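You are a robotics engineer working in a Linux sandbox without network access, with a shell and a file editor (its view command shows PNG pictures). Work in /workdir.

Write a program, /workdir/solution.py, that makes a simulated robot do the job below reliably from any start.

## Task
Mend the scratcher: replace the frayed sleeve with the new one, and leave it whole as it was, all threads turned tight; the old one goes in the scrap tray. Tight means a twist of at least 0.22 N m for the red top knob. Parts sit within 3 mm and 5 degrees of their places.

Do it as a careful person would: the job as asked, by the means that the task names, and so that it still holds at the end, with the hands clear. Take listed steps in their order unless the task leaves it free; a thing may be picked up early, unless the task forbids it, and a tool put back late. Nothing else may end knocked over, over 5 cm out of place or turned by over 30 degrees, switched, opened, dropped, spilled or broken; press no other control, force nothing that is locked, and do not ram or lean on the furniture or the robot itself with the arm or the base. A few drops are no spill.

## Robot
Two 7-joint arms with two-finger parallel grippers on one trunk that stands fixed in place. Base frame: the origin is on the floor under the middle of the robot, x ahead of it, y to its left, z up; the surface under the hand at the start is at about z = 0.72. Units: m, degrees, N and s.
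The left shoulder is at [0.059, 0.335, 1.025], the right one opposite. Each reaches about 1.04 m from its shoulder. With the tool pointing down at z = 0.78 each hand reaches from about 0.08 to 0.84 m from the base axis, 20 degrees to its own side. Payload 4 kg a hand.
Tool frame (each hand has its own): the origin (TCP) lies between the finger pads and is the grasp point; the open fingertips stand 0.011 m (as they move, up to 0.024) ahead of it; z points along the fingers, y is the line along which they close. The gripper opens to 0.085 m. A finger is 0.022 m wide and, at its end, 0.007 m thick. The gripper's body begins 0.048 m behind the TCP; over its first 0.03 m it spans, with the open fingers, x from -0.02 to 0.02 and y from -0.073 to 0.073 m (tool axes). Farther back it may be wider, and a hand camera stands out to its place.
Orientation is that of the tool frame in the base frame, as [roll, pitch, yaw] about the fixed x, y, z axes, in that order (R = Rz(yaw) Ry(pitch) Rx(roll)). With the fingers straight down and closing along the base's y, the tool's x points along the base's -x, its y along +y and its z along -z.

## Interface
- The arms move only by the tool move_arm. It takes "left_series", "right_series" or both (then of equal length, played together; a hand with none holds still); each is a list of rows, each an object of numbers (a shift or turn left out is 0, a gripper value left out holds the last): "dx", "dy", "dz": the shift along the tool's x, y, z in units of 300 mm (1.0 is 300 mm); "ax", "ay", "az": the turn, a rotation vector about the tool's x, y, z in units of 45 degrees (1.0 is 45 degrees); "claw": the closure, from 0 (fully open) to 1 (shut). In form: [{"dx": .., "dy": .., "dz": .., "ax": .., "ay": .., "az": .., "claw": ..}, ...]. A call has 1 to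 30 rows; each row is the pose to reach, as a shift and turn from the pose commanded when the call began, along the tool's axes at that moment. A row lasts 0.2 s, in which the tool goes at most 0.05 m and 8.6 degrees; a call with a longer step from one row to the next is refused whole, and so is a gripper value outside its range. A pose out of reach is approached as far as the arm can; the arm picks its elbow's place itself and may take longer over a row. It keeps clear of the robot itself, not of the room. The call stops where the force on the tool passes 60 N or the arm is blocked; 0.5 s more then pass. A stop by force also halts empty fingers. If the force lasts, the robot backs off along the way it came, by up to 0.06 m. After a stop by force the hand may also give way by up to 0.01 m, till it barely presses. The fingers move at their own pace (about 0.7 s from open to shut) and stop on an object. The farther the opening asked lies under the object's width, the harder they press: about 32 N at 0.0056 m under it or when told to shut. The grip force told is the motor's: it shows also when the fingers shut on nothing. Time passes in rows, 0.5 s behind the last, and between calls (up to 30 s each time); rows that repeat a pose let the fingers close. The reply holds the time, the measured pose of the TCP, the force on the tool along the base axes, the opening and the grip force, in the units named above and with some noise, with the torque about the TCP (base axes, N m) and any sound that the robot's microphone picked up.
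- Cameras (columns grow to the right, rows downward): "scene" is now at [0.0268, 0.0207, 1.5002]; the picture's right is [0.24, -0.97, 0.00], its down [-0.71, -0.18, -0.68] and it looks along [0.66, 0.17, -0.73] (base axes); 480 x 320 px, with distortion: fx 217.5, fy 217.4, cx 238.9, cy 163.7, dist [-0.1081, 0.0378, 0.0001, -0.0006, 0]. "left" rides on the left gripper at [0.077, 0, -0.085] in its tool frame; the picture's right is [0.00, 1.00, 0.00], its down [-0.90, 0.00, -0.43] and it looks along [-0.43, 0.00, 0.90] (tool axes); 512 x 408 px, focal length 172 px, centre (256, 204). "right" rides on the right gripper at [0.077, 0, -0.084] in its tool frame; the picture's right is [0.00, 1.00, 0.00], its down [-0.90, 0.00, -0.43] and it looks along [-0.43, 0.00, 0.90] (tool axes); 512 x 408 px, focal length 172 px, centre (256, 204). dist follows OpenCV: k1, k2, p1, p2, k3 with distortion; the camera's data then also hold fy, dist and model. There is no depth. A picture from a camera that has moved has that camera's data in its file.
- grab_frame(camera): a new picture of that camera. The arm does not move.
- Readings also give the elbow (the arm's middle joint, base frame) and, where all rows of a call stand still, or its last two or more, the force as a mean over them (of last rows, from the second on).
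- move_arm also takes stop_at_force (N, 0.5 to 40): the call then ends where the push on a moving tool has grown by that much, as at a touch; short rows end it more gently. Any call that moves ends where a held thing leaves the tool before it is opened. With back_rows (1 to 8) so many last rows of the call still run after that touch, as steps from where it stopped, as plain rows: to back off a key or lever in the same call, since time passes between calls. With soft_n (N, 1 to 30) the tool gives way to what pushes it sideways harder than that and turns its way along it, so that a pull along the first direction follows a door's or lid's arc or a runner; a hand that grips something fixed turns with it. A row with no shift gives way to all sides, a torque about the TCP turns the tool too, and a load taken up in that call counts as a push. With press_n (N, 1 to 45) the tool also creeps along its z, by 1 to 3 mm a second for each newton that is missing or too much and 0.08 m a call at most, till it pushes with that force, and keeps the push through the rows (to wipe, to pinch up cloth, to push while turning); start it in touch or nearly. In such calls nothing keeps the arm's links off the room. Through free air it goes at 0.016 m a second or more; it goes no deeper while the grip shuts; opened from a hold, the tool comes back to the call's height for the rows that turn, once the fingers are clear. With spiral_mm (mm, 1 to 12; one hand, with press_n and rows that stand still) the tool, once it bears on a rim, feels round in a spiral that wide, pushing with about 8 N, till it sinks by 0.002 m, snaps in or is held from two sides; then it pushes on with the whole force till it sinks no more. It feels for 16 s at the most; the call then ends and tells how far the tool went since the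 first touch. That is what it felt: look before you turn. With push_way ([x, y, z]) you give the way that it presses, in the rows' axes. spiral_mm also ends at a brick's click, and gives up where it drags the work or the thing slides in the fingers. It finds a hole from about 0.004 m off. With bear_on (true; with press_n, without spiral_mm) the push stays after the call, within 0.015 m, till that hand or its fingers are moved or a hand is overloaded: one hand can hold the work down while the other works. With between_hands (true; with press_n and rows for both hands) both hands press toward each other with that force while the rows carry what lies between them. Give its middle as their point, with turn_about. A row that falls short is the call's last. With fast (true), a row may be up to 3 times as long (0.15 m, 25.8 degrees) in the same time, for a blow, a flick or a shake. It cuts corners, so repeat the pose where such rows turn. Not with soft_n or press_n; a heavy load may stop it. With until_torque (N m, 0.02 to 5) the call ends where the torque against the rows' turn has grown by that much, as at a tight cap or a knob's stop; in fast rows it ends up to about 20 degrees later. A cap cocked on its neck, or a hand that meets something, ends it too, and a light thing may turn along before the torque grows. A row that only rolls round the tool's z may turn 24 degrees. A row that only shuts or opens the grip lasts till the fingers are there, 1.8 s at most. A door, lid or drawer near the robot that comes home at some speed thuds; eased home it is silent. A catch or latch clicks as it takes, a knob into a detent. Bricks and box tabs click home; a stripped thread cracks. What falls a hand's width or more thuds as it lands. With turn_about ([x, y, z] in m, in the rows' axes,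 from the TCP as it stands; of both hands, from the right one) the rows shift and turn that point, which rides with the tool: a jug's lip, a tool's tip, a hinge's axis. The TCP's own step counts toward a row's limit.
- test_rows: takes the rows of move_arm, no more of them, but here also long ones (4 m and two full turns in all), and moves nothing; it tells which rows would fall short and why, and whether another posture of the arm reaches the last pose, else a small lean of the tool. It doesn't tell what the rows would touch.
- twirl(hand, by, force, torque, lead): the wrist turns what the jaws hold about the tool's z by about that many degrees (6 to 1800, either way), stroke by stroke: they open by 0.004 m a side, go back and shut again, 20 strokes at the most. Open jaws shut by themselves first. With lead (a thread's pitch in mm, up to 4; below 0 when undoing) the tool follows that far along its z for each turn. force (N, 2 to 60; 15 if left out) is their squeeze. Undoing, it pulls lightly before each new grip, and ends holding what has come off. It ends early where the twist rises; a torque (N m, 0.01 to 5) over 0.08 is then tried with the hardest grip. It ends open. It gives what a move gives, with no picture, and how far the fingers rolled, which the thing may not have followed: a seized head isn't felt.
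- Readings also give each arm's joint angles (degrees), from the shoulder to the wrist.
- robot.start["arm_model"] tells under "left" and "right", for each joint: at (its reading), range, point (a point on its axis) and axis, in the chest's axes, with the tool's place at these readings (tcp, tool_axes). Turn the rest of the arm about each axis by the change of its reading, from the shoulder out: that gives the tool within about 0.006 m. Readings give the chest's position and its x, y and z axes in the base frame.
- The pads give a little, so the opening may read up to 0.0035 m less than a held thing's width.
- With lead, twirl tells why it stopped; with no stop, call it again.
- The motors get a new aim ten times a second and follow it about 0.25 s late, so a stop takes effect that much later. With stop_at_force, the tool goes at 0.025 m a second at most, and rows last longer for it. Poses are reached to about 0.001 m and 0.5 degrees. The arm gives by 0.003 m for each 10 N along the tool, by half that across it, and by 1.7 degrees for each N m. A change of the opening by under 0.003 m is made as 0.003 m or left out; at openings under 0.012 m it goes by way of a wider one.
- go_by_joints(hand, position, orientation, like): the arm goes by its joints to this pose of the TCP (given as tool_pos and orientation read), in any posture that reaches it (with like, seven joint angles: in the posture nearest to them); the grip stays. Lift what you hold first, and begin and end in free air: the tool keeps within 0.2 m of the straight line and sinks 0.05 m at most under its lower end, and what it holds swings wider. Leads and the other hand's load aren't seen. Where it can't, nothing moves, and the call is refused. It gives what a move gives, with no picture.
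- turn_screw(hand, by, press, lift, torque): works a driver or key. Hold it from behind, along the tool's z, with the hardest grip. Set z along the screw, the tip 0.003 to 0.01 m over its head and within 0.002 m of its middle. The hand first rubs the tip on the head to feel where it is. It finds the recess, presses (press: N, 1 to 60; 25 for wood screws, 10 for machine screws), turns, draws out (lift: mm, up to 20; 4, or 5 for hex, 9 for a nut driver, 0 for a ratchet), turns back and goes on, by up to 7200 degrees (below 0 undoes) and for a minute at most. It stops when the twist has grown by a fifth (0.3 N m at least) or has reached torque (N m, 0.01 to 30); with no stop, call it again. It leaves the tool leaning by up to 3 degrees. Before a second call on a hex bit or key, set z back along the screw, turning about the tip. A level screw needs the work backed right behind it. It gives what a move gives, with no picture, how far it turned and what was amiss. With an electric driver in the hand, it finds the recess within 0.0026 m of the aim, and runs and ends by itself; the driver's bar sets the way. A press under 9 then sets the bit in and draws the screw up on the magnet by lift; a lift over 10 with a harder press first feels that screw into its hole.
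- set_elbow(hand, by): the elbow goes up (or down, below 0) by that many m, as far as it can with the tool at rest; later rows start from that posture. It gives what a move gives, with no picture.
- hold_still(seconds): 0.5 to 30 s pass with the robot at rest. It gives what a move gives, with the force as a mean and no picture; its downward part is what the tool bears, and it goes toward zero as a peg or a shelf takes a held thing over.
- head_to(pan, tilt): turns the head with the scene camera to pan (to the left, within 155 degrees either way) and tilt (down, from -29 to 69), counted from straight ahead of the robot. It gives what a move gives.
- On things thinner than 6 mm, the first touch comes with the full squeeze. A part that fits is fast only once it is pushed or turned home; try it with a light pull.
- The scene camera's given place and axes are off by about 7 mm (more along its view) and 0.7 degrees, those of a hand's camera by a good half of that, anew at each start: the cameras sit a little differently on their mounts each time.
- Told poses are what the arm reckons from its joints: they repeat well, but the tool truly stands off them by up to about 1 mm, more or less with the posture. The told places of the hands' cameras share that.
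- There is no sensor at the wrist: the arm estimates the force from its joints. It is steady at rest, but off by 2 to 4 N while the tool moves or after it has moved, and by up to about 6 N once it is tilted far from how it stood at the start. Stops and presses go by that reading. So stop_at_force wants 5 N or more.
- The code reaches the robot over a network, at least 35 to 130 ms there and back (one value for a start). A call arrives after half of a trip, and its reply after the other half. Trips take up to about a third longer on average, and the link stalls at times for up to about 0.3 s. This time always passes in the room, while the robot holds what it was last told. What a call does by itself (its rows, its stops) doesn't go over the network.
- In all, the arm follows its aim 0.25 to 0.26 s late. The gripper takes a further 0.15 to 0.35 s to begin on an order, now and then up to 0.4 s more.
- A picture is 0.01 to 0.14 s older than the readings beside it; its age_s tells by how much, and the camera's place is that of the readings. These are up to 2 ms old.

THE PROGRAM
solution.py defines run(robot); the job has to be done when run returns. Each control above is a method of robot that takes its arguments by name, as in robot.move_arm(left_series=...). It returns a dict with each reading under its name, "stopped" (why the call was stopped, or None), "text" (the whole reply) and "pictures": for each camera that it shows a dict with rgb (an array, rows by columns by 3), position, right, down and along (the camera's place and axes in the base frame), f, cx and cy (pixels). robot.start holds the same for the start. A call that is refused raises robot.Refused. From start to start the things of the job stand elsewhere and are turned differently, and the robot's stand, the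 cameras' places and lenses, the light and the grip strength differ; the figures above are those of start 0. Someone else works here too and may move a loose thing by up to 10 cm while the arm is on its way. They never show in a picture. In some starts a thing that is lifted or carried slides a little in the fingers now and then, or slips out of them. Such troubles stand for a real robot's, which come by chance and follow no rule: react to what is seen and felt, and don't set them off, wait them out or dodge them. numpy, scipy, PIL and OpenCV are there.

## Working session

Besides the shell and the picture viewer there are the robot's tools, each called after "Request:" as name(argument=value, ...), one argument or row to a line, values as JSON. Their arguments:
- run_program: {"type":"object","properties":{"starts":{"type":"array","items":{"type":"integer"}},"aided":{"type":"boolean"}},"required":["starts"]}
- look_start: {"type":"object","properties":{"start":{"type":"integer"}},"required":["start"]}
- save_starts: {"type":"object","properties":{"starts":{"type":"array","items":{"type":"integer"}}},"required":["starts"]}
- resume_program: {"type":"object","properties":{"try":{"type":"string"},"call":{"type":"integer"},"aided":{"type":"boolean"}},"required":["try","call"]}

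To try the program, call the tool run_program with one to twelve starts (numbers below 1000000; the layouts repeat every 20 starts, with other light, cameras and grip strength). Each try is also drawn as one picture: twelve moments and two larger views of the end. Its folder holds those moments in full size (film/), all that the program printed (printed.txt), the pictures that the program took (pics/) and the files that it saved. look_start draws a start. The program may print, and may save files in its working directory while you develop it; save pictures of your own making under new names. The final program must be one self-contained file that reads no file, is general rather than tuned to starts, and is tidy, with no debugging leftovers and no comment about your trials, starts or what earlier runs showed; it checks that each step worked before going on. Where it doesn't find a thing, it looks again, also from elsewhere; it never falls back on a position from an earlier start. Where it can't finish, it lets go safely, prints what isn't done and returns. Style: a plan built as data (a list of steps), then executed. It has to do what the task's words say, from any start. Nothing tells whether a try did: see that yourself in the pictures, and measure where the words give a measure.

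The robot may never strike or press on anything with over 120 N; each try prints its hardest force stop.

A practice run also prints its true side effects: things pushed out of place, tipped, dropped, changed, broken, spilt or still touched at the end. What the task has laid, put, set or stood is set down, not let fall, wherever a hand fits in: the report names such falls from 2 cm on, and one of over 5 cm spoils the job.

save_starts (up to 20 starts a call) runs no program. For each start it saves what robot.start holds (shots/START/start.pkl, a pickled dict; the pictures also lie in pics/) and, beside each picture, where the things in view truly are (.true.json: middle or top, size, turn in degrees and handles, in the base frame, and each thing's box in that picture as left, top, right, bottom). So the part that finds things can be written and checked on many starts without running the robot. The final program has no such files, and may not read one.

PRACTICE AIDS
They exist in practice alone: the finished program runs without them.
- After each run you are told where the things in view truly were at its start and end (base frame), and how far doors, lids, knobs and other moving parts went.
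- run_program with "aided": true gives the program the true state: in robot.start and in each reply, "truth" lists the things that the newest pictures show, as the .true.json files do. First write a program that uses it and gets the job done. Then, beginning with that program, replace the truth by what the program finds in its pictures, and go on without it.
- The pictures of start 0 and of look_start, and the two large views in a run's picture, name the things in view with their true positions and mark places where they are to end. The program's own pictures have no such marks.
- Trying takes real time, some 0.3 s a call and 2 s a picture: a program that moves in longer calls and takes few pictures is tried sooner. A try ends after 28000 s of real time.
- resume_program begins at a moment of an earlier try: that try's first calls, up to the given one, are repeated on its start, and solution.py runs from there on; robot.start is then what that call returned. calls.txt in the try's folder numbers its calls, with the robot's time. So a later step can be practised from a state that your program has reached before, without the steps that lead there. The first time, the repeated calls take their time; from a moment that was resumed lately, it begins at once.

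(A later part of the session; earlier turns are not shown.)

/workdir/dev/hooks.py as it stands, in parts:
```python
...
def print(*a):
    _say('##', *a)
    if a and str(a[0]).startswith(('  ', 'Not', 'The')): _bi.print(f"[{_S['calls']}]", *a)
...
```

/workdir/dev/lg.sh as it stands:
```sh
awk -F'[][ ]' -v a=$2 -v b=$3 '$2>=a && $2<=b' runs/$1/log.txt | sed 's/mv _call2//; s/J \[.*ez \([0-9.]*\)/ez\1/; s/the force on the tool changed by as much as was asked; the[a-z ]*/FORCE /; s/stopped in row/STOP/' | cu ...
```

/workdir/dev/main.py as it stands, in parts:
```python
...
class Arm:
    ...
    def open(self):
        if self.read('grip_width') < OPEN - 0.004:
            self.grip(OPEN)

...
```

Request:
run_program(
  starts=[101,107,103,111,112,113,114,115,116,117,118,119],
)

```text
start 101: the program ran to its end; ended at 641 s after 308 calls; force stops 0; side effects: none; picture: runs/036_start101/film.png
truly, at the start (base frame, m): scratcher base middle [0.586, -0.154, 0.822], turned -93.0 degrees; new sleeve middle [0.77, -0.335, 0.759], turned -7.0 degrees; wooden collar middle [0.586, -0.154, 0.827], turned -93.0 degrees; blue sleeve middle [0.586, -0.154, 0.873], turned -93.0 degrees; red top knob middle [0.586, -0.154, 0.932], turned -93.0 degrees; frayed sleeve middle [0.586, -0.154, 0.781], turned -93.0 degrees; claw scrap top [0.59, 0.31, 0.724], turned -90.0 degrees
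truly, at the end (base frame, m): scratcher base middle [0.586, -0.154, 0.822], turned -94.0 degrees; new sleeve middle [0.586, -0.155, 0.781], turned 22.0 degrees; wooden collar middle [0.587, -0.154, 0.827], turned -94.0 degrees; blue sleeve middle [0.586, -0.155, 0.873], turned -96.0 degrees; red top knob middle [0.586, -0.154, 0.932], turned -92.0 degrees; frayed sleeve middle [0.579, 0.316, 0.763], turned -67.0 degrees; claw scrap top [0.59, 0.31, 0.724], turned -90.0 degrees; scrap tray middle [0.59, 0.31, 0.737], turned -90.0 degrees
[308] The scratcher is mended.

start 107: the program ran to its end; ended at 655 s after 317 calls; force stops 0; side effects: none; picture: runs/036_start107/film.png
truly, at the start (base frame, m): scratcher base middle [0.482, 0.044, 0.822], turned -50.0 degrees; new sleeve middle [0.718, -0.237, 0.759], turned 133.0 degrees; wooden collar middle [0.482, 0.044, 0.827], turned -50.0 degrees; blue sleeve middle [0.482, 0.044, 0.873], turned -50.0 degrees; red top knob middle [0.482, 0.044, 0.932], turned -50.0 degrees; frayed sleeve middle [0.482, 0.044, 0.781], turned -50.0 degrees; claw scrap top [0.59, 0.41, 0.724], turned -90.0 degrees; scrap tray middle [0.59, 0.41, 0.737], turned -90.0 degrees
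truly, at the end (base frame, m): scratcher base middle [0.481, 0.044, 0.822], turned -51.0 degrees; new sleeve middle [0.481, 0.043, 0.781], turned 172.0 degrees; wooden collar middle [0.481, 0.043, 0.827], turned -36.0 degrees; blue sleeve middle [0.481, 0.044, 0.873], turned -50.0 degrees; red top knob middle [0.481, 0.044, 0.932], turned -94.0 degrees; frayed sleeve middle [0.591, 0.405, 0.763], turned -5.0 degrees; claw scrap top [0.59, 0.41, 0.724], turned -90.0 degrees; scrap tray middle [0.59, 0.41, 0.737], turned -90.0 degrees
[317] The scratcher is mended.

start 103: the program ran to its end; ended at 656 s after 315 calls; force stops 0; side effects: none; picture: runs/036_start103/film.png
truly, at the start (base frame, m): scratcher base middle [0.552, -0.104, 0.822], turned -76.0 degrees; new sleeve middle [0.8, -0.128, 0.759], turned 134.0 degrees; wooden collar middle [0.552, -0.104, 0.827], turned -76.0 degrees; blue sleeve middle [0.552, -0.104, 0.873], turned -76.0 degrees; red top knob middle [0.552, -0.104, 0.932], turned -76.0 degrees; frayed sleeve middle [0.552, -0.104, 0.781], turned -76.0 degrees; claw scrap top [0.64, 0.36, 0.724], turned -90.0 degrees
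truly, at the end (base frame, m): scratcher base middle [0.551, -0.104, 0.822], turned -77.0 degrees; new sleeve middle [0.551, -0.105, 0.781], turned 151.0 degrees; wooden collar middle [0.552, -0.104, 0.827], turned -77.0 degrees; blue sleeve middle [0.551, -0.105, 0.873], turned -77.0 degrees; red top knob middle [0.551, -0.104, 0.932], turned -74.0 degrees; frayed sleeve middle [0.634, 0.366, 0.763], turned -34.0 degrees; claw scrap top [0.64, 0.36, 0.724], turned -90.0 degrees; scrap tray middle [0.64, 0.36, 0.737], turned -90.0 degrees
[315] The scratcher is mended.

start 111: the program ran to its end; ended at 721 s after 371 calls; force stops 0; side effects: none; picture: runs/036_start111/film.png
truly, at the start (base frame, m): scratcher base middle [0.568, -0.001, 0.822], turned -112.0 degrees; new sleeve middle [0.515, -0.267, 0.759], turned -67.0 degrees; wooden collar middle [0.568, -0.001, 0.827], turned -112.0 degrees; blue sleeve middle [0.568, -0.001, 0.873], turned -112.0 degrees; red top knob middle [0.568, -0.001, 0.932], turned -112.0 degrees; frayed sleeve middle [0.568, -0.001, 0.781], turned -112.0 degrees; claw scrap top [0.59, 0.36, 0.724], turned -90.0 degrees
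truly, at the end (base frame, m): scratcher base middle [0.568, -0.001, 0.822], turned -112.0 degrees; new sleeve middle [0.567, -0.001, 0.781], turned -60.0 degrees; wooden collar middle [0.567, -0.001, 0.827], turned -115.0 degrees; blue sleeve middle [0.568, -0.001, 0.873], turned -95.0 degrees; red top knob middle [0.568, -0.001, 0.932], turned -109.0 degrees; frayed sleeve middle [0.589, 0.371, 0.763], turned -83.0 degrees; claw scrap top [0.59, 0.36, 0.724], turned -90.0 degrees; scrap tray middle [0.59, 0.36, 0.737], turned -90.0 degrees
[208]   the blue sleeve slipped out of the right hand
[371] The scratcher is mended.

start 112: the program ran to its end; ended at 663 s after 327 calls; force stops 0; side effects: none; picture: runs/036_start112/film.png
truly, at the start (base frame, m): scratcher base middle [0.355, -0.129, 0.822], turned -88.0 degrees; new sleeve middle [0.457, -0.381, 0.759], turned 128.0 degrees; wooden collar middle [0.355, -0.129, 0.827], turned -88.0 degrees; blue sleeve middle [0.355, -0.129, 0.873], turned -88.0 degrees; red top knob middle [0.355, -0.129, 0.932], turned -88.0 degrees; frayed sleeve middle [0.355, -0.129, 0.781], turned -88.0 degrees; claw scrap top [0.49, 0.31, 0.724], turned -90.0 degrees
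truly, at the end (base frame, m): scratcher base middle [0.353, -0.131, 0.822], turned -89.0 degrees; new sleeve middle [0.353, -0.131, 0.781], turned 177.0 degrees; wooden collar middle [0.353, -0.131, 0.827], turned -87.0 degrees; blue sleeve middle [0.353, -0.131, 0.873], turned -44.0 degrees; red top knob middle [0.353, -0.131, 0.932], turned -104.0 degrees; frayed sleeve middle [0.49, 0.309, 0.763], turned -60.0 degrees; claw scrap top [0.49, 0.31, 0.724], turned -90.0 degrees; scrap tray middle [0.49, 0.31, 0.737], turned -90.0 degrees; leaflet middle [0.719, 0.232, 0.853], turned -78.0 degrees
[138]   the frayed sleeve slipped out of the left hand
[327] The scratcher is mended.

start 113: the program ran to its end; ended at 676 s after 332 calls; force stops 0; side effects: none; picture: runs/036_start113/film.png
truly, at the start (base frame, m): scratcher base middle [0.419, -0.061, 0.822], turned -87.0 degrees; new sleeve middle [0.46, -0.343, 0.759], turned -13.0 degrees; wooden collar middle [0.419, -0.061, 0.827], turned -87.0 degrees; blue sleeve middle [0.419, -0.061, 0.873], turned -87.0 degrees; red top knob middle [0.419, -0.061, 0.932], turned -87.0 degrees; frayed sleeve middle [0.419, -0.061, 0.781], turned -87.0 degrees; claw scrap top [0.49, 0.36, 0.724], turned -90.0 degrees
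truly, at the end (base frame, m): scratcher base middle [0.419, -0.061, 0.822], turned -87.0 degrees; new sleeve middle [0.419, -0.061, 0.781], turned 12.0 degrees; wooden collar middle [0.419, -0.061, 0.827], turned -90.0 degrees; blue sleeve middle [0.42, -0.061, 0.873], turned -89.0 degrees; red top knob middle [0.419, -0.061, 0.932], turned -74.0 degrees; frayed sleeve middle [0.49, 0.358, 0.763], turned -77.0 degrees; claw scrap top [0.49, 0.36, 0.724], turned -90.0 degrees; scrap tray middle [0.49, 0.36, 0.737], turned -90.0 degrees; leaflet middle [0.702, 0.294, 0.853], turned -83.0 degrees
[137]   the frayed sleeve slipped out of the left hand
[332] The scratcher is mended.

start 114: the program ran to its end; ended at 668 s after 320 calls; force stops 0; side effects: none; picture: runs/036_start114/film.png
truly, at the start (base frame, m): scratcher base middle [0.522, 0.073, 0.822], turned -101.0 degrees; new sleeve middle [0.631, -0.199, 0.759], turned -71.0 degrees; wooden collar middle [0.522, 0.073, 0.827], turned -101.0 degrees; blue sleeve middle [0.522, 0.073, 0.873], turned -101.0 degrees; red top knob middle [0.522, 0.073, 0.932], turned -101.0 degrees; frayed sleeve middle [0.522, 0.073, 0.781], turned -101.0 degrees; claw scrap top [0.59, 0.41, 0.724], turned -90.0 degrees
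truly, at the end (base frame, m): scratcher base middle [0.522, 0.074, 0.822], turned -101.0 degrees; new sleeve middle [0.523, 0.073, 0.781], turned -47.0 degrees; wooden collar middle [0.522, 0.073, 0.827], turned -97.0 degrees; blue sleeve middle [0.522, 0.073, 0.873], turned -112.0 degrees; red top knob middle [0.522, 0.074, 0.932], turned -151.0 degrees; frayed sleeve middle [0.595, 0.41, 0.763], turned -57.0 degrees; claw scrap top [0.59, 0.41, 0.724], turned -90.0 degrees; scrap tray middle [0.59, 0.41, 0.737], turned -90.0 degrees
[320] The scratcher is mended.

start 115: the program ran to its end; ended at 612 s after 301 calls; force stops 0; side effects: none; picture: runs/036_start115/film.png
truly, at the start (base frame, m): scratcher base middle [0.529, -0.207, 0.822], turned -120.0 degrees; new sleeve middle [0.647, -0.495, 0.759], turned 70.0 degrees; wooden collar middle [0.529, -0.207, 0.827], turned -120.0 degrees; blue sleeve middle [0.529, -0.207, 0.873], turned -120.0 degrees; red top knob middle [0.529, -0.207, 0.932], turned -120.0 degrees; frayed sleeve middle [0.529, -0.207, 0.781], turned -120.0 degrees; claw scrap top [0.64, 0.26, 0.724], turned -90.0 degrees; scrap tray middle [0.64, 0.26, 0.737], turned -90.0 degrees
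truly, at the end (base frame, m): scratcher base middle [0.528, -0.207, 0.822], turned -121.0 degrees; new sleeve middle [0.527, -0.207, 0.781], turned 113.0 degrees; wooden collar middle [0.527, -0.207, 0.827], turned -121.0 degrees; blue sleeve middle [0.527, -0.207, 0.873], turned -123.0 degrees; red top knob middle [0.528, -0.207, 0.932], turned -114.0 degrees; frayed sleeve middle [0.63, 0.259, 0.763], turned -89.0 degrees; scrap tray middle [0.64, 0.26, 0.737], turned -90.0 degrees
[301] The scratcher is mended.

start 116: the program ran to its end; ended at 681 s after 335 calls; force stops 0; side effects: none; picture: runs/036_start116/film.png
truly, at the start (base frame, m): scratcher base middle [0.471, -0.083, 0.822], turned -16.0 degrees; new sleeve middle [0.517, -0.539, 0.759], turned -23.0 degrees; wooden collar middle [0.471, -0.083, 0.827], turned -16.0 degrees; blue sleeve middle [0.471, -0.083, 0.873], turned -16.0 degrees; red top knob middle [0.471, -0.083, 0.932], turned -16.0 degrees; frayed sleeve middle [0.471, -0.083, 0.781], turned -16.0 degrees; claw scrap top [0.54, 0.26, 0.724], turned -90.0 degrees
truly, at the end (base frame, m): scratcher base middle [0.471, -0.084, 0.822], turned -16.0 degrees; new sleeve middle [0.471, -0.085, 0.781], turned 38.0 degrees; wooden collar middle [0.472, -0.084, 0.827], turned -31.0 degrees; blue sleeve middle [0.471, -0.085, 0.873], turned -16.0 degrees; red top knob middle [0.471, -0.084, 0.932], turned 0.0 degrees; frayed sleeve middle [0.538, 0.265, 0.763], turned 8.0 degrees; claw scrap top [0.54, 0.26, 0.724], turned -90.0 degrees; scrap tray middle [0.54, 0.26, 0.737], turned -90.0 degrees
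[161]   the new sleeve slipped out of the right hand
[335] The scratcher is mended.

start 117: the program ran to its end; ended at 621 s after 307 calls; force stops 0; side effects: none; picture: runs/036_start117/film.png
truly, at the start (base frame, m): scratcher base middle [0.467, -0.044, 0.822], turned -46.0 degrees; new sleeve middle [0.585, -0.305, 0.759], turned 83.0 degrees; wooden collar middle [0.467, -0.044, 0.827], turned -46.0 degrees; blue sleeve middle [0.467, -0.044, 0.873], turned -46.0 degrees; red top knob middle [0.467, -0.044, 0.932], turned -46.0 degrees; frayed sleeve middle [0.467, -0.044, 0.781], turned -46.0 degrees; claw scrap top [0.54, 0.36, 0.724], turned -90.0 degrees
truly, at the end (base frame, m): scratcher base middle [0.467, -0.045, 0.822], turned -47.0 degrees; new sleeve middle [0.467, -0.045, 0.781], turned 116.0 degrees; wooden collar middle [0.467, -0.045, 0.827], turned -46.0 degrees; blue sleeve middle [0.467, -0.046, 0.873], turned -45.0 degrees; red top knob middle [0.467, -0.045, 0.932], turned -45.0 degrees; frayed sleeve middle [0.54, 0.364, 0.763], turned -7.0 degrees; claw scrap top [0.54, 0.36, 0.724], turned -90.0 degrees; scrap tray middle [0.54, 0.36, 0.737], turned -90.0 degrees; leaflet middle [0.768, 0.344, 0.853], turned -80.0 degrees
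[307] The scratcher is mended.

start 118: the program ran to its end; ended at 631 s after 299 calls; force stops 0; side effects: none; picture: runs/036_start118/film.png
truly, at the start (base frame, m): scratcher base middle [0.596, -0.11, 0.822], turned -27.0 degrees; new sleeve middle [0.709, -0.358, 0.759], turned 139.0 degrees; wooden collar middle [0.596, -0.11, 0.827], turned -27.0 degrees; blue sleeve middle [0.596, -0.11, 0.873], turned -27.0 degrees; red top knob middle [0.596, -0.11, 0.932], turned -27.0 degrees; frayed sleeve middle [0.596, -0.11, 0.781], turned -27.0 degrees; claw scrap top [0.64, 0.31, 0.724], turned -90.0 degrees
truly, at the end (base frame, m): scratcher base middle [0.597, -0.11, 0.822], turned -27.0 degrees; new sleeve middle [0.596, -0.11, 0.781], turned 167.0 degrees; wooden collar middle [0.597, -0.11, 0.827], turned -31.0 degrees; blue sleeve middle [0.597, -0.11, 0.873], turned -29.0 degrees; red top knob middle [0.597, -0.11, 0.932], turned -20.0 degrees; frayed sleeve middle [0.646, 0.314, 0.763], turned 3.0 degrees; claw scrap top [0.64, 0.31, 0.724], turned -90.0 degrees; scrap tray middle [0.64, 0.31, 0.737], turned -90.0 degrees
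[299] The scratcher is mended.

start 119: the program ran to its end; ended at 772 s after 375 calls; force stops 0; side effects: none; picture: runs/036_start119/film.png
truly, at the start (base frame, m): scratcher base middle [0.682, -0.061, 0.822], turned -13.0 degrees; new sleeve middle [0.755, -0.272, 0.759], turned 109.0 degrees; wooden collar middle [0.682, -0.061, 0.827], turned -13.0 degrees; blue sleeve middle [0.682, -0.061, 0.873], turned -13.0 degrees; red top knob middle [0.682, -0.061, 0.932], turned -13.0 degrees; frayed sleeve middle [0.682, -0.061, 0.781], turned -13.0 degrees; claw scrap top [0.64, 0.36, 0.724], turned -90.0 degrees
truly, at the end (base frame, m): scratcher base middle [0.678, -0.057, 0.822], turned -16.0 degrees; new sleeve middle [0.678, -0.058, 0.781], turned 125.0 degrees; wooden collar middle [0.678, -0.057, 0.827], turned -15.0 degrees; blue sleeve middle [0.678, -0.057, 0.873], turned -16.0 degrees; red top knob middle [0.678, -0.057, 0.932], turned 46.0 degrees; frayed sleeve middle [0.645, 0.365, 0.763], turned 20.0 degrees; claw scrap top [0.64, 0.36, 0.724], turned -90.0 degrees; scrap tray middle [0.64, 0.36, 0.737], turned -90.0 degrees
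[375] The scratcher is mended.
```

```bash
cd /workdir; grep -H twist runs/036_*/log.txt | sed 's/runs.036_start//; s/.log.txt//' | cut -c1-200; sh dev/lg.sh 036_start112 136 160 160 | grep -v NONE;  sh dev/lg.sh 036_start107 70 90 160
```

```text
101:[302 626s]  twist True 0.06 0.14 0.08 0.11 0.11 0.06 -0.16 0.34 0.54 0.80 0.76 0.86 0.11 0.13 0.20 0.12 0.17 0.06
103:[309 642s]  twist True -0.08 -0.19 -0.09 -0.08 -0.11 -0.13 -0.07 0.58 0.65 0.51 0.34 0.31 -0.20 -0.11 -0.04 -0.04 -0.08 0.00
107:[311 644s]  twist True 0.11 0.14 0.23 0.19 0.21 0.19 0.19 0.54 0.50 0.38 0.33 0.20 0.40 0.58 0.75 0.61 0.54 0.59 0.11 0.12 0.15 0.10 0.10 0.09
111:[335 677s]  twist False 0.05 0.03 0.18 -0.02 0.01 0.01 0.16 0.07 0.42 0.42 0.70 0.43 0.42 0.08 0.22 0.26 0.17 0.06 0.29
111:[365 707s]  twist True -0.11 0.14 0.22 0.19 0.11 0.05 0.29 0.66 0.44 0.51 0.47 0.36 0.31 0.47 0.22 0.44 0.61 0.49 0.70 0.63 0.23 0.16 0.12 0.01 0.14 0.15
112:[321 646s]  twist True -0.13 -0.10 0.01 -0.11 -0.05 0.07 0.11 0.54 0.67 0.78 0.81 0.75 0.00 -0.22 -0.24 -0.07 -0.05 -0.02
113:[326 661s]  twist True -0.01 0.05 0.06 0.02 0.00 0.01 -0.06 0.20 0.10 0.29 0.49 0.56 0.54 0.56 0.09 0.06 0.06 0.09 0.12 0.07
114:[314 657s]  twist True 0.04 0.03 -0.14 -0.03 0.08 0.13 -0.07 -0.07 0.42 0.32 0.30 0.04 -0.01 0.16 0.50 0.63 0.62 0.81 0.09 -0.05 -0.03 -0.09 0.05 0.10
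115:[295 598s]  twist True 0.03 -0.06 -0.15 -0.02 0.02 0.01 0.04 0.54 0.57 0.52 0.44 0.44 0.12 -0.03 0.01 0.00 -0.02 0.12
116:[329 666s]  twist True 0.03 0.12 -0.19 0.05 0.11 -0.02 -0.12 0.20 0.44 0.29 0.30 -0.10 -0.10 0.25 0.52 0.55 0.34 0.52 0.01 -0.11 -0.13 0.06 0.04 -0.02
117:[301 606s]  twist True 0.04 0.17 0.09 0.12 0.12 0.07 0.09 0.74 0.77 0.89 0.93 0.94 -0.02 0.12 0.04 -0.07 -0.12 -0.05
118:[293 617s]  twist True 0.32 0.28 0.27 0.41 0.36 0.38 0.53 0.96 0.95 0.87 0.73 0.78 0.27 0.46 0.56 0.27 0.27 0.41
119:[371 766s]  twist True -0.14 -0.09 -0.03 -0.08 -0.02 0.09 -0.24 -0.29 0.58 0.56 0.52 0.32 0.26 -0.04 -0.05 0.18 0.02 0.10 0.06
[136 299s]  see find_standing frayed sleeve [ 0.3547 -0.1296  0.7808] 0.25 lean 0/None h 0
[136 299s]  see plate hand [ 0.3561 -0.1282  0.742 ] 
[136 299s]  see find_standing frayed sleeve [ 0.3545 -0.1284  0.7808] 0.19 lean 0/None h 0
[137 301s]  mv grip l 1 [0.3543, -0.1301, 0.7957] F [-0.7, 1.2, -1.1] Tz 0.24 w 0.0549 38.8 ez1.22  
[138 307s]  mv lift_off_post l 20 [0.3545, -0.1299, 0.9318] F [-1.3, -0.5, -2.4] Tz 0.33 w 0.0468 0.0 ez1.33 STOP 15 (left hand): the held thing left the tool; 
[138 307s] ##   the frayed sleeve slipped out of the left hand
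[139 308s]  mv grip l 1 [0.3546, -0.1299, 0.9318] F [-0.9, -0.1, -2.4] Tz 0.28 w 0.0852 0.0 ez1.33  
[140 311s]  mv recover l 5 [0.3541, -0.1301, 0.9742] F [-1.9, -0.6, -2.2] Tz 0.29 w 0.0852 0.0 ez1.36  
[141 311s]  see plate head [ 0.3542 -0.132   0.742 ] 
[142 315s]  mv travel l 18 [0.4504, 0.4202, 1.0801] F [-1.0, 0.7, 0.0] Tz -0.03 w 0.0852 0.2 ez1.44  
[143 319s]  mv travel r 18 [0.404, -0.2161, 0.9743] F [-0.8, -0.5, 3.4] Tz -0.31 w 0.0852 0.0 ez1.33  
[144 319s]  see plate hand [ 0.3524 -0.1297  0.742 ] 
[144 319s]  see find_standing frayed sleeve [ 0.3535 -0.1333  0.781 ] 0.40 lean 0/None h 0
[146 324s]  mv travel r 18 [0.4497, -0.4199, 1.0806] F [-1.0, -0.6, 2.0] Tz -0.13 w 0.0852 0.0 ez1.44  
[147 327s]  mv travel l 16 [0.3898, -0.0196, 0.9738] F [-1.6, -0.6, 0.3] Tz 0.26 w 0.0852 0.1 ez1.36  
[148 327s]  see find_standing frayed sleeve [ 0.3551 -0.1308  0.781 ] 0.26 lean 0/None h 0
[148 327s]  see plate hand [ 0.3541 -0.1306  0.742 ] 
[148 327s]  see find_standing frayed sleeve [ 0.3551 -0.1306  0.781 ] 0.27 lean 0/None h 0
[149 332s]  mv reach_round l 10 [0.3825, -0.0442, 0.8807] F [-1.5, 0.3, 0.4] Tz 0.18 w 0.0852 0.1 ez1.3  
[150 332s]  see find_standing frayed sleeve [ 0.3545 -0.1306  0.7809] 0.34 lean 0/None h 0
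[151 336s]  mv reach_round l 8 [0.3749, -0.0654, 0.8103] F [-0.9, 0.4, 0.8] Tz 0.21 w 0.0852 0.0 ez1.24  
[152 336s]  see find_standing frayed sleeve [ 0.3546 -0.1307  0.7807] 0.36 lean 0/None h 0
[153 339s]  mv reach_round l 7 [0.3548, -0.1304, 0.7961] F [-1.4, 2.1, -1.3] Tz 0.32 w 0.0852 0.0 ez1.22  
[154 339s]  see find_standing frayed sleeve [ 0.3549 -0.129   0.7809] 0.18 lean 0/None h 0
[154 339s]  see plate hand [ 0.3526 -0.1279  0.742 ] 
[154 339s]  see find_standing frayed sleeve [ 0.3549 -0.129   0.7809] 0.18 lean 0/None h 0
[155 341s]  mv grip l 1 [0.3547, -0.1302, 0.7962] F [-1.2, 2.2, -0.9] Tz 0.33 w 0.0543 38.7 ez1.22  
[156 350s]  mv lift_off_post l 20 [0.355, -0.1303, 0.99] F [-2.3, -0.6, -3.6] Tz 0.25 w 0.0543 38.5 ez1.36  
[157 350s]  see load frayed sleeve True change (-0.8 -2.1 0.8) err [ 0.3546 -0.1312  0.9755] lean 0.1 true None
[158 357s]  mv carry l 28 [0.4893, 0.3114, 0.8509] F [-2.4, -1.2, -0.9] Tz 0.45 w 0.0543 38.9 ez1.28  
[160 358s]  mv carry l 1 [0.4894, 0.3111, 0.8511] F [-2.3, -1.0, -0.8] Tz 0.44 w 0.0543 39.3 ez1.28  
[70 158s]  mv grip l 1 [0.4812, 0.044, 0.9391] F [-0.1, 4.2, 1.5] Tz 0.13 w 0.046 26.8 ez1.28  
[71 163s]  mv revolve l 14 [0.4813, 0.0443, 0.9404] F [-1.4, 4.4, 0.0] Tz -0.01 w 0.046 27.2 ez1.27  
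[72 165s]  mv grip l 1 [0.4813, 0.0442, 0.9405] F [0.3, -0.4, -0.1] Tz 0.07 w 0.0638 0.0 ez1.27  
[73 170s]  mv revolve l 14 [0.482, 0.0429, 0.9404] F [-0.9, 0.0, 0.4] Tz 0.02 w 0.0638 0.1 ez1.27  
[74 172s]  mv grip l 1 [0.4812, 0.0441, 0.9402] F [-1.7, 2.2, 1.1] Tz 0.06 w 0.0471 27.1 ez1.27  
[75 178s]  mv revolve l 14 [0.4814, 0.0442, 0.9416] F [-3.0, 5.1, -0.8] Tz 0.12 w 0.0471 27.2 ez1.29  
[76 179s]  mv grip l 1 [0.4814, 0.0442, 0.9417] F [-1.4, -0.3, -0.8] Tz 0.14 w 0.0638 0.0 ez1.29  
[77 184s]  mv revolve l 14 [0.4816, 0.0428, 0.9423] F [0.1, 1.6, -1.2] Tz 0.16 w 0.0638 0.0 ez1.27  
[78 186s]  mv grip l 1 [0.4817, 0.044, 0.942] F [2.1, 4.4, 1.0] Tz 0.15 w 0.0475 27.3 ez1.27  
[79 191s]  mv revolve l 14 [0.4818, 0.0432, 0.9429] F [-1.3, 5.1, 0.7] Tz 0.1 w 0.0475 27.6 ez1.26  
[80 192s]  mv grip l 1 [0.4818, 0.0433, 0.9429] F [-1.5, 5.2, 1.2] Tz 0.09 w 0.0475 27.3 ez1.26  
[81 194s]  mv pull_off l 6 [0.4815, 0.0425, 0.9584] F [1.5, 1.0, -1.7] Tz 0.17 w 0.0475 26.9 ez1.26  
[81 194s]  spot red knob left [0.6  0.21 0.74] 0.0s
[82 200s]  mv carry l 29 [0.5792, 0.1812, 0.7896] F [-0.3, 2.6, -0.2] Tz 0.18 w 0.0475 27.3 ez1.28  
[83 202s]  mv carry l 4 [0.5995, 0.21, 0.7895] F [-1.3, -0.6, -0.9] Tz 0.12 w 0.0475 27.4 ez1.28  
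[84 202s]  see find_ball red knob [0.5991 0.2086 0.781 ] 0.95 lean 0/None h 0
[84 202s]  see load red knob True change (-0.6 -1.1 -0.6) err [0.5989 0.2088 0.7806] lean 0.1 true None
[85 203s]  mv carry l 1 [0.6004, 0.2105, 0.7906] F [-1.2, 0.6, -1.3] Tz 0.09 w 0.0475 27.6 ez1.28  
[86 206s]  mv lower l 15 [0.6005, 0.2108, 0.7433] F [0.1, 1.4, 0.2] Tz 0.07 w 0.0475 26.7 ez1.25 STOP 12 (left hand): FORCE 
[87 207s]  mv grip l 1 [0.6005, 0.2108, 0.7433] F [0.2, 1.2, -0.1] Tz 0.06 w 0.0851 0.1 ez1.25  
[88 208s]  mv let_go l 3 [0.6005, 0.2104, 0.7858] F [0.4, 1.7, -1.5] Tz -0.02 w 0.0851 0.1 ez1.28  
[89 208s]  see find_ball red knob [0.6005 0.2093 0.7347] 1.00 lean 0/None h 0
[89 208s] ## take off the blue sleeve
[90 213s]  mv travel l 20 [0.4779, 0.1348, 0.9737] F [-0.2, 0.6, 0.6] Tz 0.11 w 0.0851 0.0 ez1.36  
```

View /workdir/runs/036_start119/film.png

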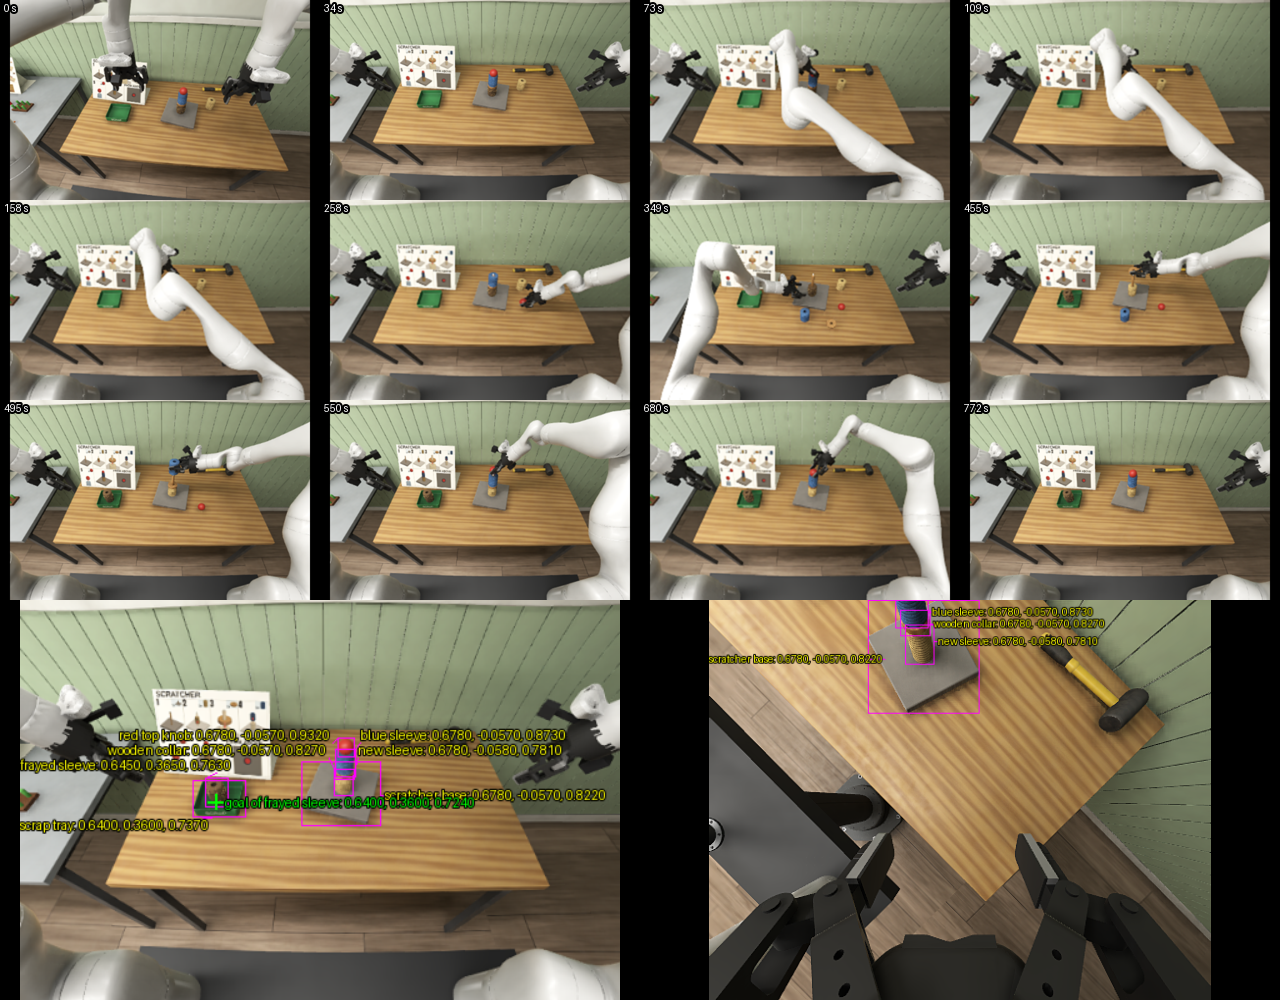

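Request:
run_program(
  starts=[120,121,122,123,124,125,126,127,128,129,130,131],
)

```text
start 120: the program ran to its end; ended at 642 s after 318 calls; force stops 0; side effects: none; picture: runs/037_start120/film.png
truly, at the start (base frame, m): scratcher base middle [0.654, 0.107, 0.822], turned -96.0 degrees; new sleeve middle [0.711, -0.093, 0.759], turned 14.0 degrees; wooden collar middle [0.654, 0.107, 0.827], turned -96.0 degrees; blue sleeve middle [0.654, 0.107, 0.873], turned -96.0 degrees; red top knob middle [0.654, 0.107, 0.932], turned -96.0 degrees; frayed sleeve middle [0.654, 0.107, 0.781], turned -96.0 degrees; claw scrap top [0.64, 0.46, 0.724], turned -90.0 degrees
truly, at the end (base frame, m): scratcher base middle [0.653, 0.106, 0.822], turned -96.0 degrees; new sleeve middle [0.653, 0.106, 0.781], turned 28.0 degrees; wooden collar middle [0.653, 0.107, 0.827], turned -98.0 degrees; blue sleeve middle [0.654, 0.106, 0.873], turned -103.0 degrees; red top knob middle [0.653, 0.106, 0.932], turned -136.0 degrees; frayed sleeve middle [0.641, 0.46, 0.763], turned -107.0 degrees; claw scrap top [0.64, 0.46, 0.724], turned -90.0 degrees; scrap tray middle [0.64, 0.46, 0.737], turned -90.0 degrees
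[127]   the frayed sleeve slipped out of the left hand
[318] The scratcher is mended.

start 121: the program ran to its end; ended at 646 s after 319 calls; force stops 0; side effects: none; picture: runs/037_start121/film.png
truly, at the start (base frame, m): scratcher base middle [0.586, -0.154, 0.822], turned -93.0 degrees; new sleeve middle [0.77, -0.335, 0.759], turned -7.0 degrees; wooden collar middle [0.586, -0.154, 0.827], turned -93.0 degrees; blue sleeve middle [0.586, -0.154, 0.873], turned -93.0 degrees; red top knob middle [0.586, -0.154, 0.932], turned -93.0 degrees; frayed sleeve middle [0.586, -0.154, 0.781], turned -93.0 degrees; claw scrap top [0.59, 0.31, 0.724], turned -90.0 degrees
truly, at the end (base frame, m): scratcher base middle [0.586, -0.154, 0.822], turned -93.0 degrees; new sleeve middle [0.586, -0.155, 0.781], turned 21.0 degrees; wooden collar middle [0.587, -0.155, 0.827], turned -90.0 degrees; blue sleeve middle [0.587, -0.155, 0.873], turned -109.0 degrees; red top knob middle [0.586, -0.154, 0.932], turned -138.0 degrees; frayed sleeve middle [0.595, 0.31, 0.763], turned -66.0 degrees; claw scrap top [0.59, 0.31, 0.724], turned -90.0 degrees; scrap tray middle [0.59, 0.31, 0.737], turned -90.0 degrees
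[319] The scratcher is mended.

start 122: the program ran to its end; ended at 660 s after 318 calls; force stops 0; side effects: none; picture: runs/037_start122/film.png
truly, at the start (base frame, m): scratcher base middle [0.594, -0.037, 0.822], turned -147.0 degrees; new sleeve middle [0.764, -0.548, 0.759], turned -162.0 degrees; wooden collar middle [0.594, -0.037, 0.827], turned -147.0 degrees; blue sleeve middle [0.594, -0.037, 0.873], turned -147.0 degrees; red top knob middle [0.594, -0.037, 0.932], turned -147.0 degrees; frayed sleeve middle [0.594, -0.037, 0.781], turned -147.0 degrees; claw scrap top [0.69, 0.31, 0.724], turned -90.0 degrees
truly, at the end (base frame, m): scratcher base middle [0.594, -0.037, 0.822], turned -147.0 degrees; new sleeve middle [0.594, -0.038, 0.781], turned -117.0 degrees; wooden collar middle [0.594, -0.037, 0.827], turned -151.0 degrees; blue sleeve middle [0.594, -0.038, 0.873], turned -148.0 degrees; red top knob middle [0.594, -0.037, 0.932], turned -145.0 degrees; frayed sleeve middle [0.686, 0.315, 0.763], turned -120.0 degrees; claw scrap top [0.69, 0.31, 0.724], turned -90.0 degrees; scrap tray middle [0.69, 0.31, 0.737], turned -90.0 degrees
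[318] The scratcher is mended.

start 123: the program ran to its end; ended at 622 s after 303 calls; force stops 0; side effects: none; picture: runs/037_start123/film.png
truly, at the start (base frame, m): scratcher base middle [0.552, -0.104, 0.822], turned -76.0 degrees; new sleeve middle [0.8, -0.128, 0.759], turned 134.0 degrees; wooden collar middle [0.552, -0.104, 0.827], turned -76.0 degrees; blue sleeve middle [0.552, -0.104, 0.873], turned -76.0 degrees; red top knob middle [0.552, -0.104, 0.932], turned -76.0 degrees; frayed sleeve middle [0.552, -0.104, 0.781], turned -76.0 degrees; claw scrap top [0.64, 0.36, 0.724], turned -90.0 degrees
truly, at the end (base frame, m): scratcher base middle [0.552, -0.104, 0.822], turned -77.0 degrees; new sleeve middle [0.552, -0.104, 0.781], turned 155.0 degrees; wooden collar middle [0.552, -0.104, 0.827], turned -79.0 degrees; blue sleeve middle [0.551, -0.105, 0.873], turned -78.0 degrees; red top knob middle [0.552, -0.104, 0.932], turned -71.0 degrees; frayed sleeve middle [0.646, 0.365, 0.763], turned -37.0 degrees; claw scrap top [0.64, 0.36, 0.724], turned -90.0 degrees; scrap tray middle [0.64, 0.36, 0.737], turned -90.0 degrees
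[303] The scratcher is mended.

start 124: the program ran to its end; ended at 637 s after 309 calls; force stops 0; side effects: none; picture: runs/037_start124/film.png
truly, at the start (base frame, m): scratcher base middle [0.535, -0.084, 0.822], turned -69.0 degrees; new sleeve middle [0.682, -0.448, 0.759], turned -54.0 degrees; wooden collar middle [0.535, -0.084, 0.827], turned -69.0 degrees; blue sleeve middle [0.535, -0.084, 0.873], turned -69.0 degrees; red top knob middle [0.535, -0.084, 0.932], turned -69.0 degrees; frayed sleeve middle [0.535, -0.084, 0.781], turned -69.0 degrees; claw scrap top [0.64, 0.36, 0.724], turned -90.0 degrees
truly, at the end (base frame, m): scratcher base middle [0.534, -0.083, 0.822], turned -69.0 degrees; new sleeve middle [0.534, -0.083, 0.781], turned -7.0 degrees; wooden collar middle [0.535, -0.084, 0.827], turned -69.0 degrees; blue sleeve middle [0.535, -0.084, 0.873], turned -68.0 degrees; red top knob middle [0.534, -0.083, 0.932], turned -62.0 degrees; frayed sleeve middle [0.646, 0.367, 0.763], turned -28.0 degrees; claw scrap top [0.64, 0.36, 0.724], turned -90.0 degrees; scrap tray middle [0.64, 0.36, 0.737], turned -90.0 degrees
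[309] The scratcher is mended.

start 125: the program ran to its end; ended at 633 s after 319 calls; force stops 0; side effects: none; picture: runs/037_start125/film.png
truly, at the start (base frame, m): scratcher base middle [0.647, -0.076, 0.822], turned -145.0 degrees; new sleeve middle [0.52, -0.327, 0.759], turned 1.0 degrees; wooden collar middle [0.647, -0.076, 0.827], turned -145.0 degrees; blue sleeve middle [0.647, -0.076, 0.873], turned -145.0 degrees; red top knob middle [0.647, -0.076, 0.932], turned -145.0 degrees; frayed sleeve middle [0.647, -0.076, 0.781], turned -145.0 degrees; claw scrap top [0.69, 0.41, 0.724], turned -90.0 degrees
truly, at the end (base frame, m): scratcher base middle [0.647, -0.076, 0.822], turned -145.0 degrees; new sleeve middle [0.648, -0.077, 0.781], turned 3.0 degrees; wooden collar middle [0.648, -0.077, 0.827], turned -145.0 degrees; blue sleeve middle [0.647, -0.077, 0.873], turned -145.0 degrees; red top knob middle [0.647, -0.076, 0.932], turned -149.0 degrees; frayed sleeve middle [0.685, 0.405, 0.763], turned -108.0 degrees; claw scrap top [0.69, 0.41, 0.724], turned -90.0 degrees; scrap tray middle [0.69, 0.41, 0.737], turned -90.0 degrees
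[319] The scratcher is mended.

start 126: the program ran to its end; ended at 650 s after 317 calls; force stops 0; side effects: none; picture: runs/037_start126/film.png
truly, at the start (base frame, m): scratcher base middle [0.555, -0.111, 0.822], turned -101.0 degrees; new sleeve middle [0.757, 0.017, 0.759], turned 32.0 degrees; wooden collar middle [0.555, -0.111, 0.827], turned -101.0 degrees; blue sleeve middle [0.555, -0.111, 0.873], turned -101.0 degrees; red top knob middle [0.555, -0.111, 0.932], turned -101.0 degrees; frayed sleeve middle [0.555, -0.111, 0.781], turned -101.0 degrees; claw scrap top [0.69, 0.41, 0.724], turned -90.0 degrees
truly, at the end (base frame, m): scratcher base middle [0.555, -0.112, 0.822], turned -101.0 degrees; new sleeve middle [0.554, -0.111, 0.781], turned 8.0 degrees; wooden collar middle [0.555, -0.112, 0.827], turned -100.0 degrees; blue sleeve middle [0.555, -0.112, 0.873], turned -101.0 degrees; red top knob middle [0.555, -0.112, 0.932], turned -98.0 degrees; frayed sleeve middle [0.701, 0.417, 0.763], turned -51.0 degrees; claw scrap top [0.69, 0.41, 0.724], turned -90.0 degrees; scrap tray middle [0.69, 0.41, 0.737], turned -90.0 degrees
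[317] The scratcher is mended.

start 127: the program ran to its end; ended at 665 s after 324 calls; force stops 0; side effects: none; picture: runs/037_start127/film.png
truly, at the start (base frame, m): scratcher base middle [0.482, 0.044, 0.822], turned -50.0 degrees; new sleeve middle [0.718, -0.238, 0.759], turned 133.0 degrees; wooden collar middle [0.482, 0.044, 0.827], turned -50.0 degrees; blue sleeve middle [0.482, 0.044, 0.873], turned -50.0 degrees; red top knob middle [0.482, 0.044, 0.932], turned -50.0 degrees; frayed sleeve middle [0.482, 0.044, 0.781], turned -50.0 degrees; claw scrap top [0.59, 0.41, 0.724], turned -90.0 degrees
truly, at the end (base frame, m): scratcher base middle [0.482, 0.044, 0.822], turned -51.0 degrees; new sleeve middle [0.482, 0.045, 0.781], turned 165.0 degrees; wooden collar middle [0.483, 0.044, 0.827], turned -37.0 degrees; blue sleeve middle [0.482, 0.045, 0.873], turned -50.0 degrees; red top knob middle [0.482, 0.044, 0.932], turned -104.0 degrees; frayed sleeve middle [0.59, 0.406, 0.763], turned -3.0 degrees; claw scrap top [0.59, 0.41, 0.724], turned -90.0 degrees; scrap tray middle [0.59, 0.41, 0.737], turned -90.0 degrees
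[324] The scratcher is mended.

start 128: the program ran to its end; ended at 657 s after 310 calls; force stops 0; side effects: none; picture: runs/037_start128/film.png
truly, at the start (base frame, m): scratcher base middle [0.487, -0.046, 0.822], turned -134.0 degrees; new sleeve middle [0.44, -0.286, 0.759], turned -7.0 degrees; wooden collar middle [0.487, -0.046, 0.827], turned -134.0 degrees; blue sleeve middle [0.487, -0.046, 0.873], turned -134.0 degrees; red top knob middle [0.487, -0.046, 0.932], turned -134.0 degrees; frayed sleeve middle [0.487, -0.046, 0.781], turned -134.0 degrees; claw scrap top [0.54, 0.36, 0.724], turned -90.0 degrees
truly, at the end (base frame, m): scratcher base middle [0.487, -0.045, 0.822], turned -135.0 degrees; new sleeve middle [0.488, -0.045, 0.781], turned -8.0 degrees; wooden collar middle [0.487, -0.044, 0.827], turned -139.0 degrees; blue sleeve middle [0.488, -0.045, 0.873], turned -136.0 degrees; red top knob middle [0.487, -0.045, 0.932], turned -136.0 degrees; frayed sleeve middle [0.536, 0.355, 0.763], turned -103.0 degrees; claw scrap top [0.54, 0.36, 0.724], turned -90.0 degrees; scrap tray middle [0.54, 0.36, 0.737], turned -90.0 degrees; leaflet middle [0.747, 0.345, 0.853], turned -84.0 degrees
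[310] The scratcher is mended.

start 129: the program ran to its end; ended at 628 s after 312 calls; force stops 0; side effects: none; picture: runs/037_start129/film.png
truly, at the start (base frame, m): scratcher base middle [0.596, 0.137, 0.822], turned -55.0 degrees; new sleeve middle [0.628, -0.206, 0.759], turned 15.0 degrees; wooden collar middle [0.596, 0.137, 0.827], turned -55.0 degrees; blue sleeve middle [0.596, 0.137, 0.873], turned -55.0 degrees; red top knob middle [0.596, 0.137, 0.932], turned -55.0 degrees; frayed sleeve middle [0.596, 0.137, 0.781], turned -55.0 degrees; claw scrap top [0.64, 0.41, 0.724], turned -90.0 degrees; scrap tray middle [0.64, 0.41, 0.737], turned -90.0 degrees
truly, at the end (base frame, m): scratcher base middle [0.597, 0.136, 0.822], turned -55.0 degrees; new sleeve middle [0.596, 0.136, 0.781], turned 35.0 degrees; wooden collar middle [0.597, 0.137, 0.827], turned -54.0 degrees; blue sleeve middle [0.596, 0.137, 0.873], turned -54.0 degrees; red top knob middle [0.597, 0.136, 0.932], turned -90.0 degrees; frayed sleeve middle [0.638, 0.411, 0.763], turned -23.0 degrees; claw scrap top [0.64, 0.41, 0.724], turned -90.0 degrees; scrap tray middle [0.64, 0.41, 0.737], turned -90.0 degrees
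[312] The scratcher is mended.

start 130: the program ran to its end; ended at 646 s after 326 calls; force stops 0; side effects: none; picture: runs/037_start130/film.png
truly, at the start (base frame, m): scratcher base middle [0.618, 0.13, 0.822], turned -109.0 degrees; new sleeve middle [0.695, -0.126, 0.759], turned 23.0 degrees; wooden collar middle [0.618, 0.13, 0.827], turned -109.0 degrees; blue sleeve middle [0.618, 0.13, 0.873], turned -109.0 degrees; red top knob middle [0.618, 0.13, 0.932], turned -109.0 degrees; frayed sleeve middle [0.618, 0.13, 0.781], turned -109.0 degrees; claw scrap top [0.69, 0.41, 0.724], turned -90.0 degrees
truly, at the end (base frame, m): scratcher base middle [0.618, 0.13, 0.822], turned -111.0 degrees; new sleeve middle [0.618, 0.129, 0.781], turned 40.0 degrees; wooden collar middle [0.617, 0.13, 0.827], turned -114.0 degrees; blue sleeve middle [0.617, 0.129, 0.873], turned -113.0 degrees; red top knob middle [0.618, 0.13, 0.932], turned -167.0 degrees; frayed sleeve middle [0.69, 0.406, 0.763], turned -82.0 degrees; claw scrap top [0.69, 0.41, 0.724], turned -90.0 degrees; scrap tray middle [0.69, 0.41, 0.737], turned -90.0 degrees
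[326] The scratcher is mended.

start 131: the program ran to its end; ended at 638 s after 306 calls; force stops 0; side effects: none; picture: runs/037_start131/film.png
truly, at the start (base frame, m): scratcher base middle [0.568, -0.001, 0.822], turned -112.0 degrees; new sleeve middle [0.515, -0.267, 0.759], turned -67.0 degrees; wooden collar middle [0.568, -0.001, 0.827], turned -112.0 degrees; blue sleeve middle [0.568, -0.001, 0.873], turned -112.0 degrees; red top knob middle [0.568, -0.001, 0.932], turned -112.0 degrees; frayed sleeve middle [0.568, -0.001, 0.781], turned -112.0 degrees; claw scrap top [0.59, 0.36, 0.724], turned -90.0 degrees
truly, at the end (base frame, m): scratcher base middle [0.568, -0.001, 0.822], turned -113.0 degrees; new sleeve middle [0.568, -0.002, 0.781], turned -61.0 degrees; wooden collar middle [0.569, -0.001, 0.827], turned -144.0 degrees; blue sleeve middle [0.568, -0.002, 0.873], turned -113.0 degrees; red top knob middle [0.568, -0.001, 0.932], turned -119.0 degrees; frayed sleeve middle [0.589, 0.359, 0.763], turned -82.0 degrees; claw scrap top [0.59, 0.36, 0.724], turned -90.0 degrees; scrap tray middle [0.59, 0.36, 0.737], turned -90.0 degrees
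[306] The scratcher is mended.
```

```bash
cd /workdir && cat > dev/tw.py <<'E'
import glob,sys,re,numpy as np
for d in sorted(glob.glob(f'/workdir/runs/{sys.argv[1]}_*')):
    L=[l for l in open(d+'/log.txt') if ' twist ' in l]
    if not L: print(d[-3:],'-',end='; '); continue
    q=np.array(L[-1].split('twist')[1].split()[1:],float)
    idle=max(q[-5:].mean(),np.median(q[:6])); print(d[-3:],f"{np.convolve(q[5:-6],np.ones(5)/5,'valid').max()-idle:.2f}/{len(L)}",end='; ')
print()
E
python3 dev/tw.py 036; python3 dev/tw.py 037
```

```text
101 0.52/1; 103 0.53/1; 107 0.42/1; 111 0.45/2; 112 0.79/1; 113 0.41/1; 114 0.51/1; 115 0.49/1; 116 0.40/1; 117 0.75/1; 118 0.46/1; 119 0.39/1; 
120 0.44/1; 121 0.39/1; 122 0.52/1; 123 0.47/1; 124 0.40/1; 125 0.36/1; 126 0.45/1; 127 0.42/1; 128 0.66/1; 129 0.40/1; 130 0.57/2; 131 0.52/1; 
```

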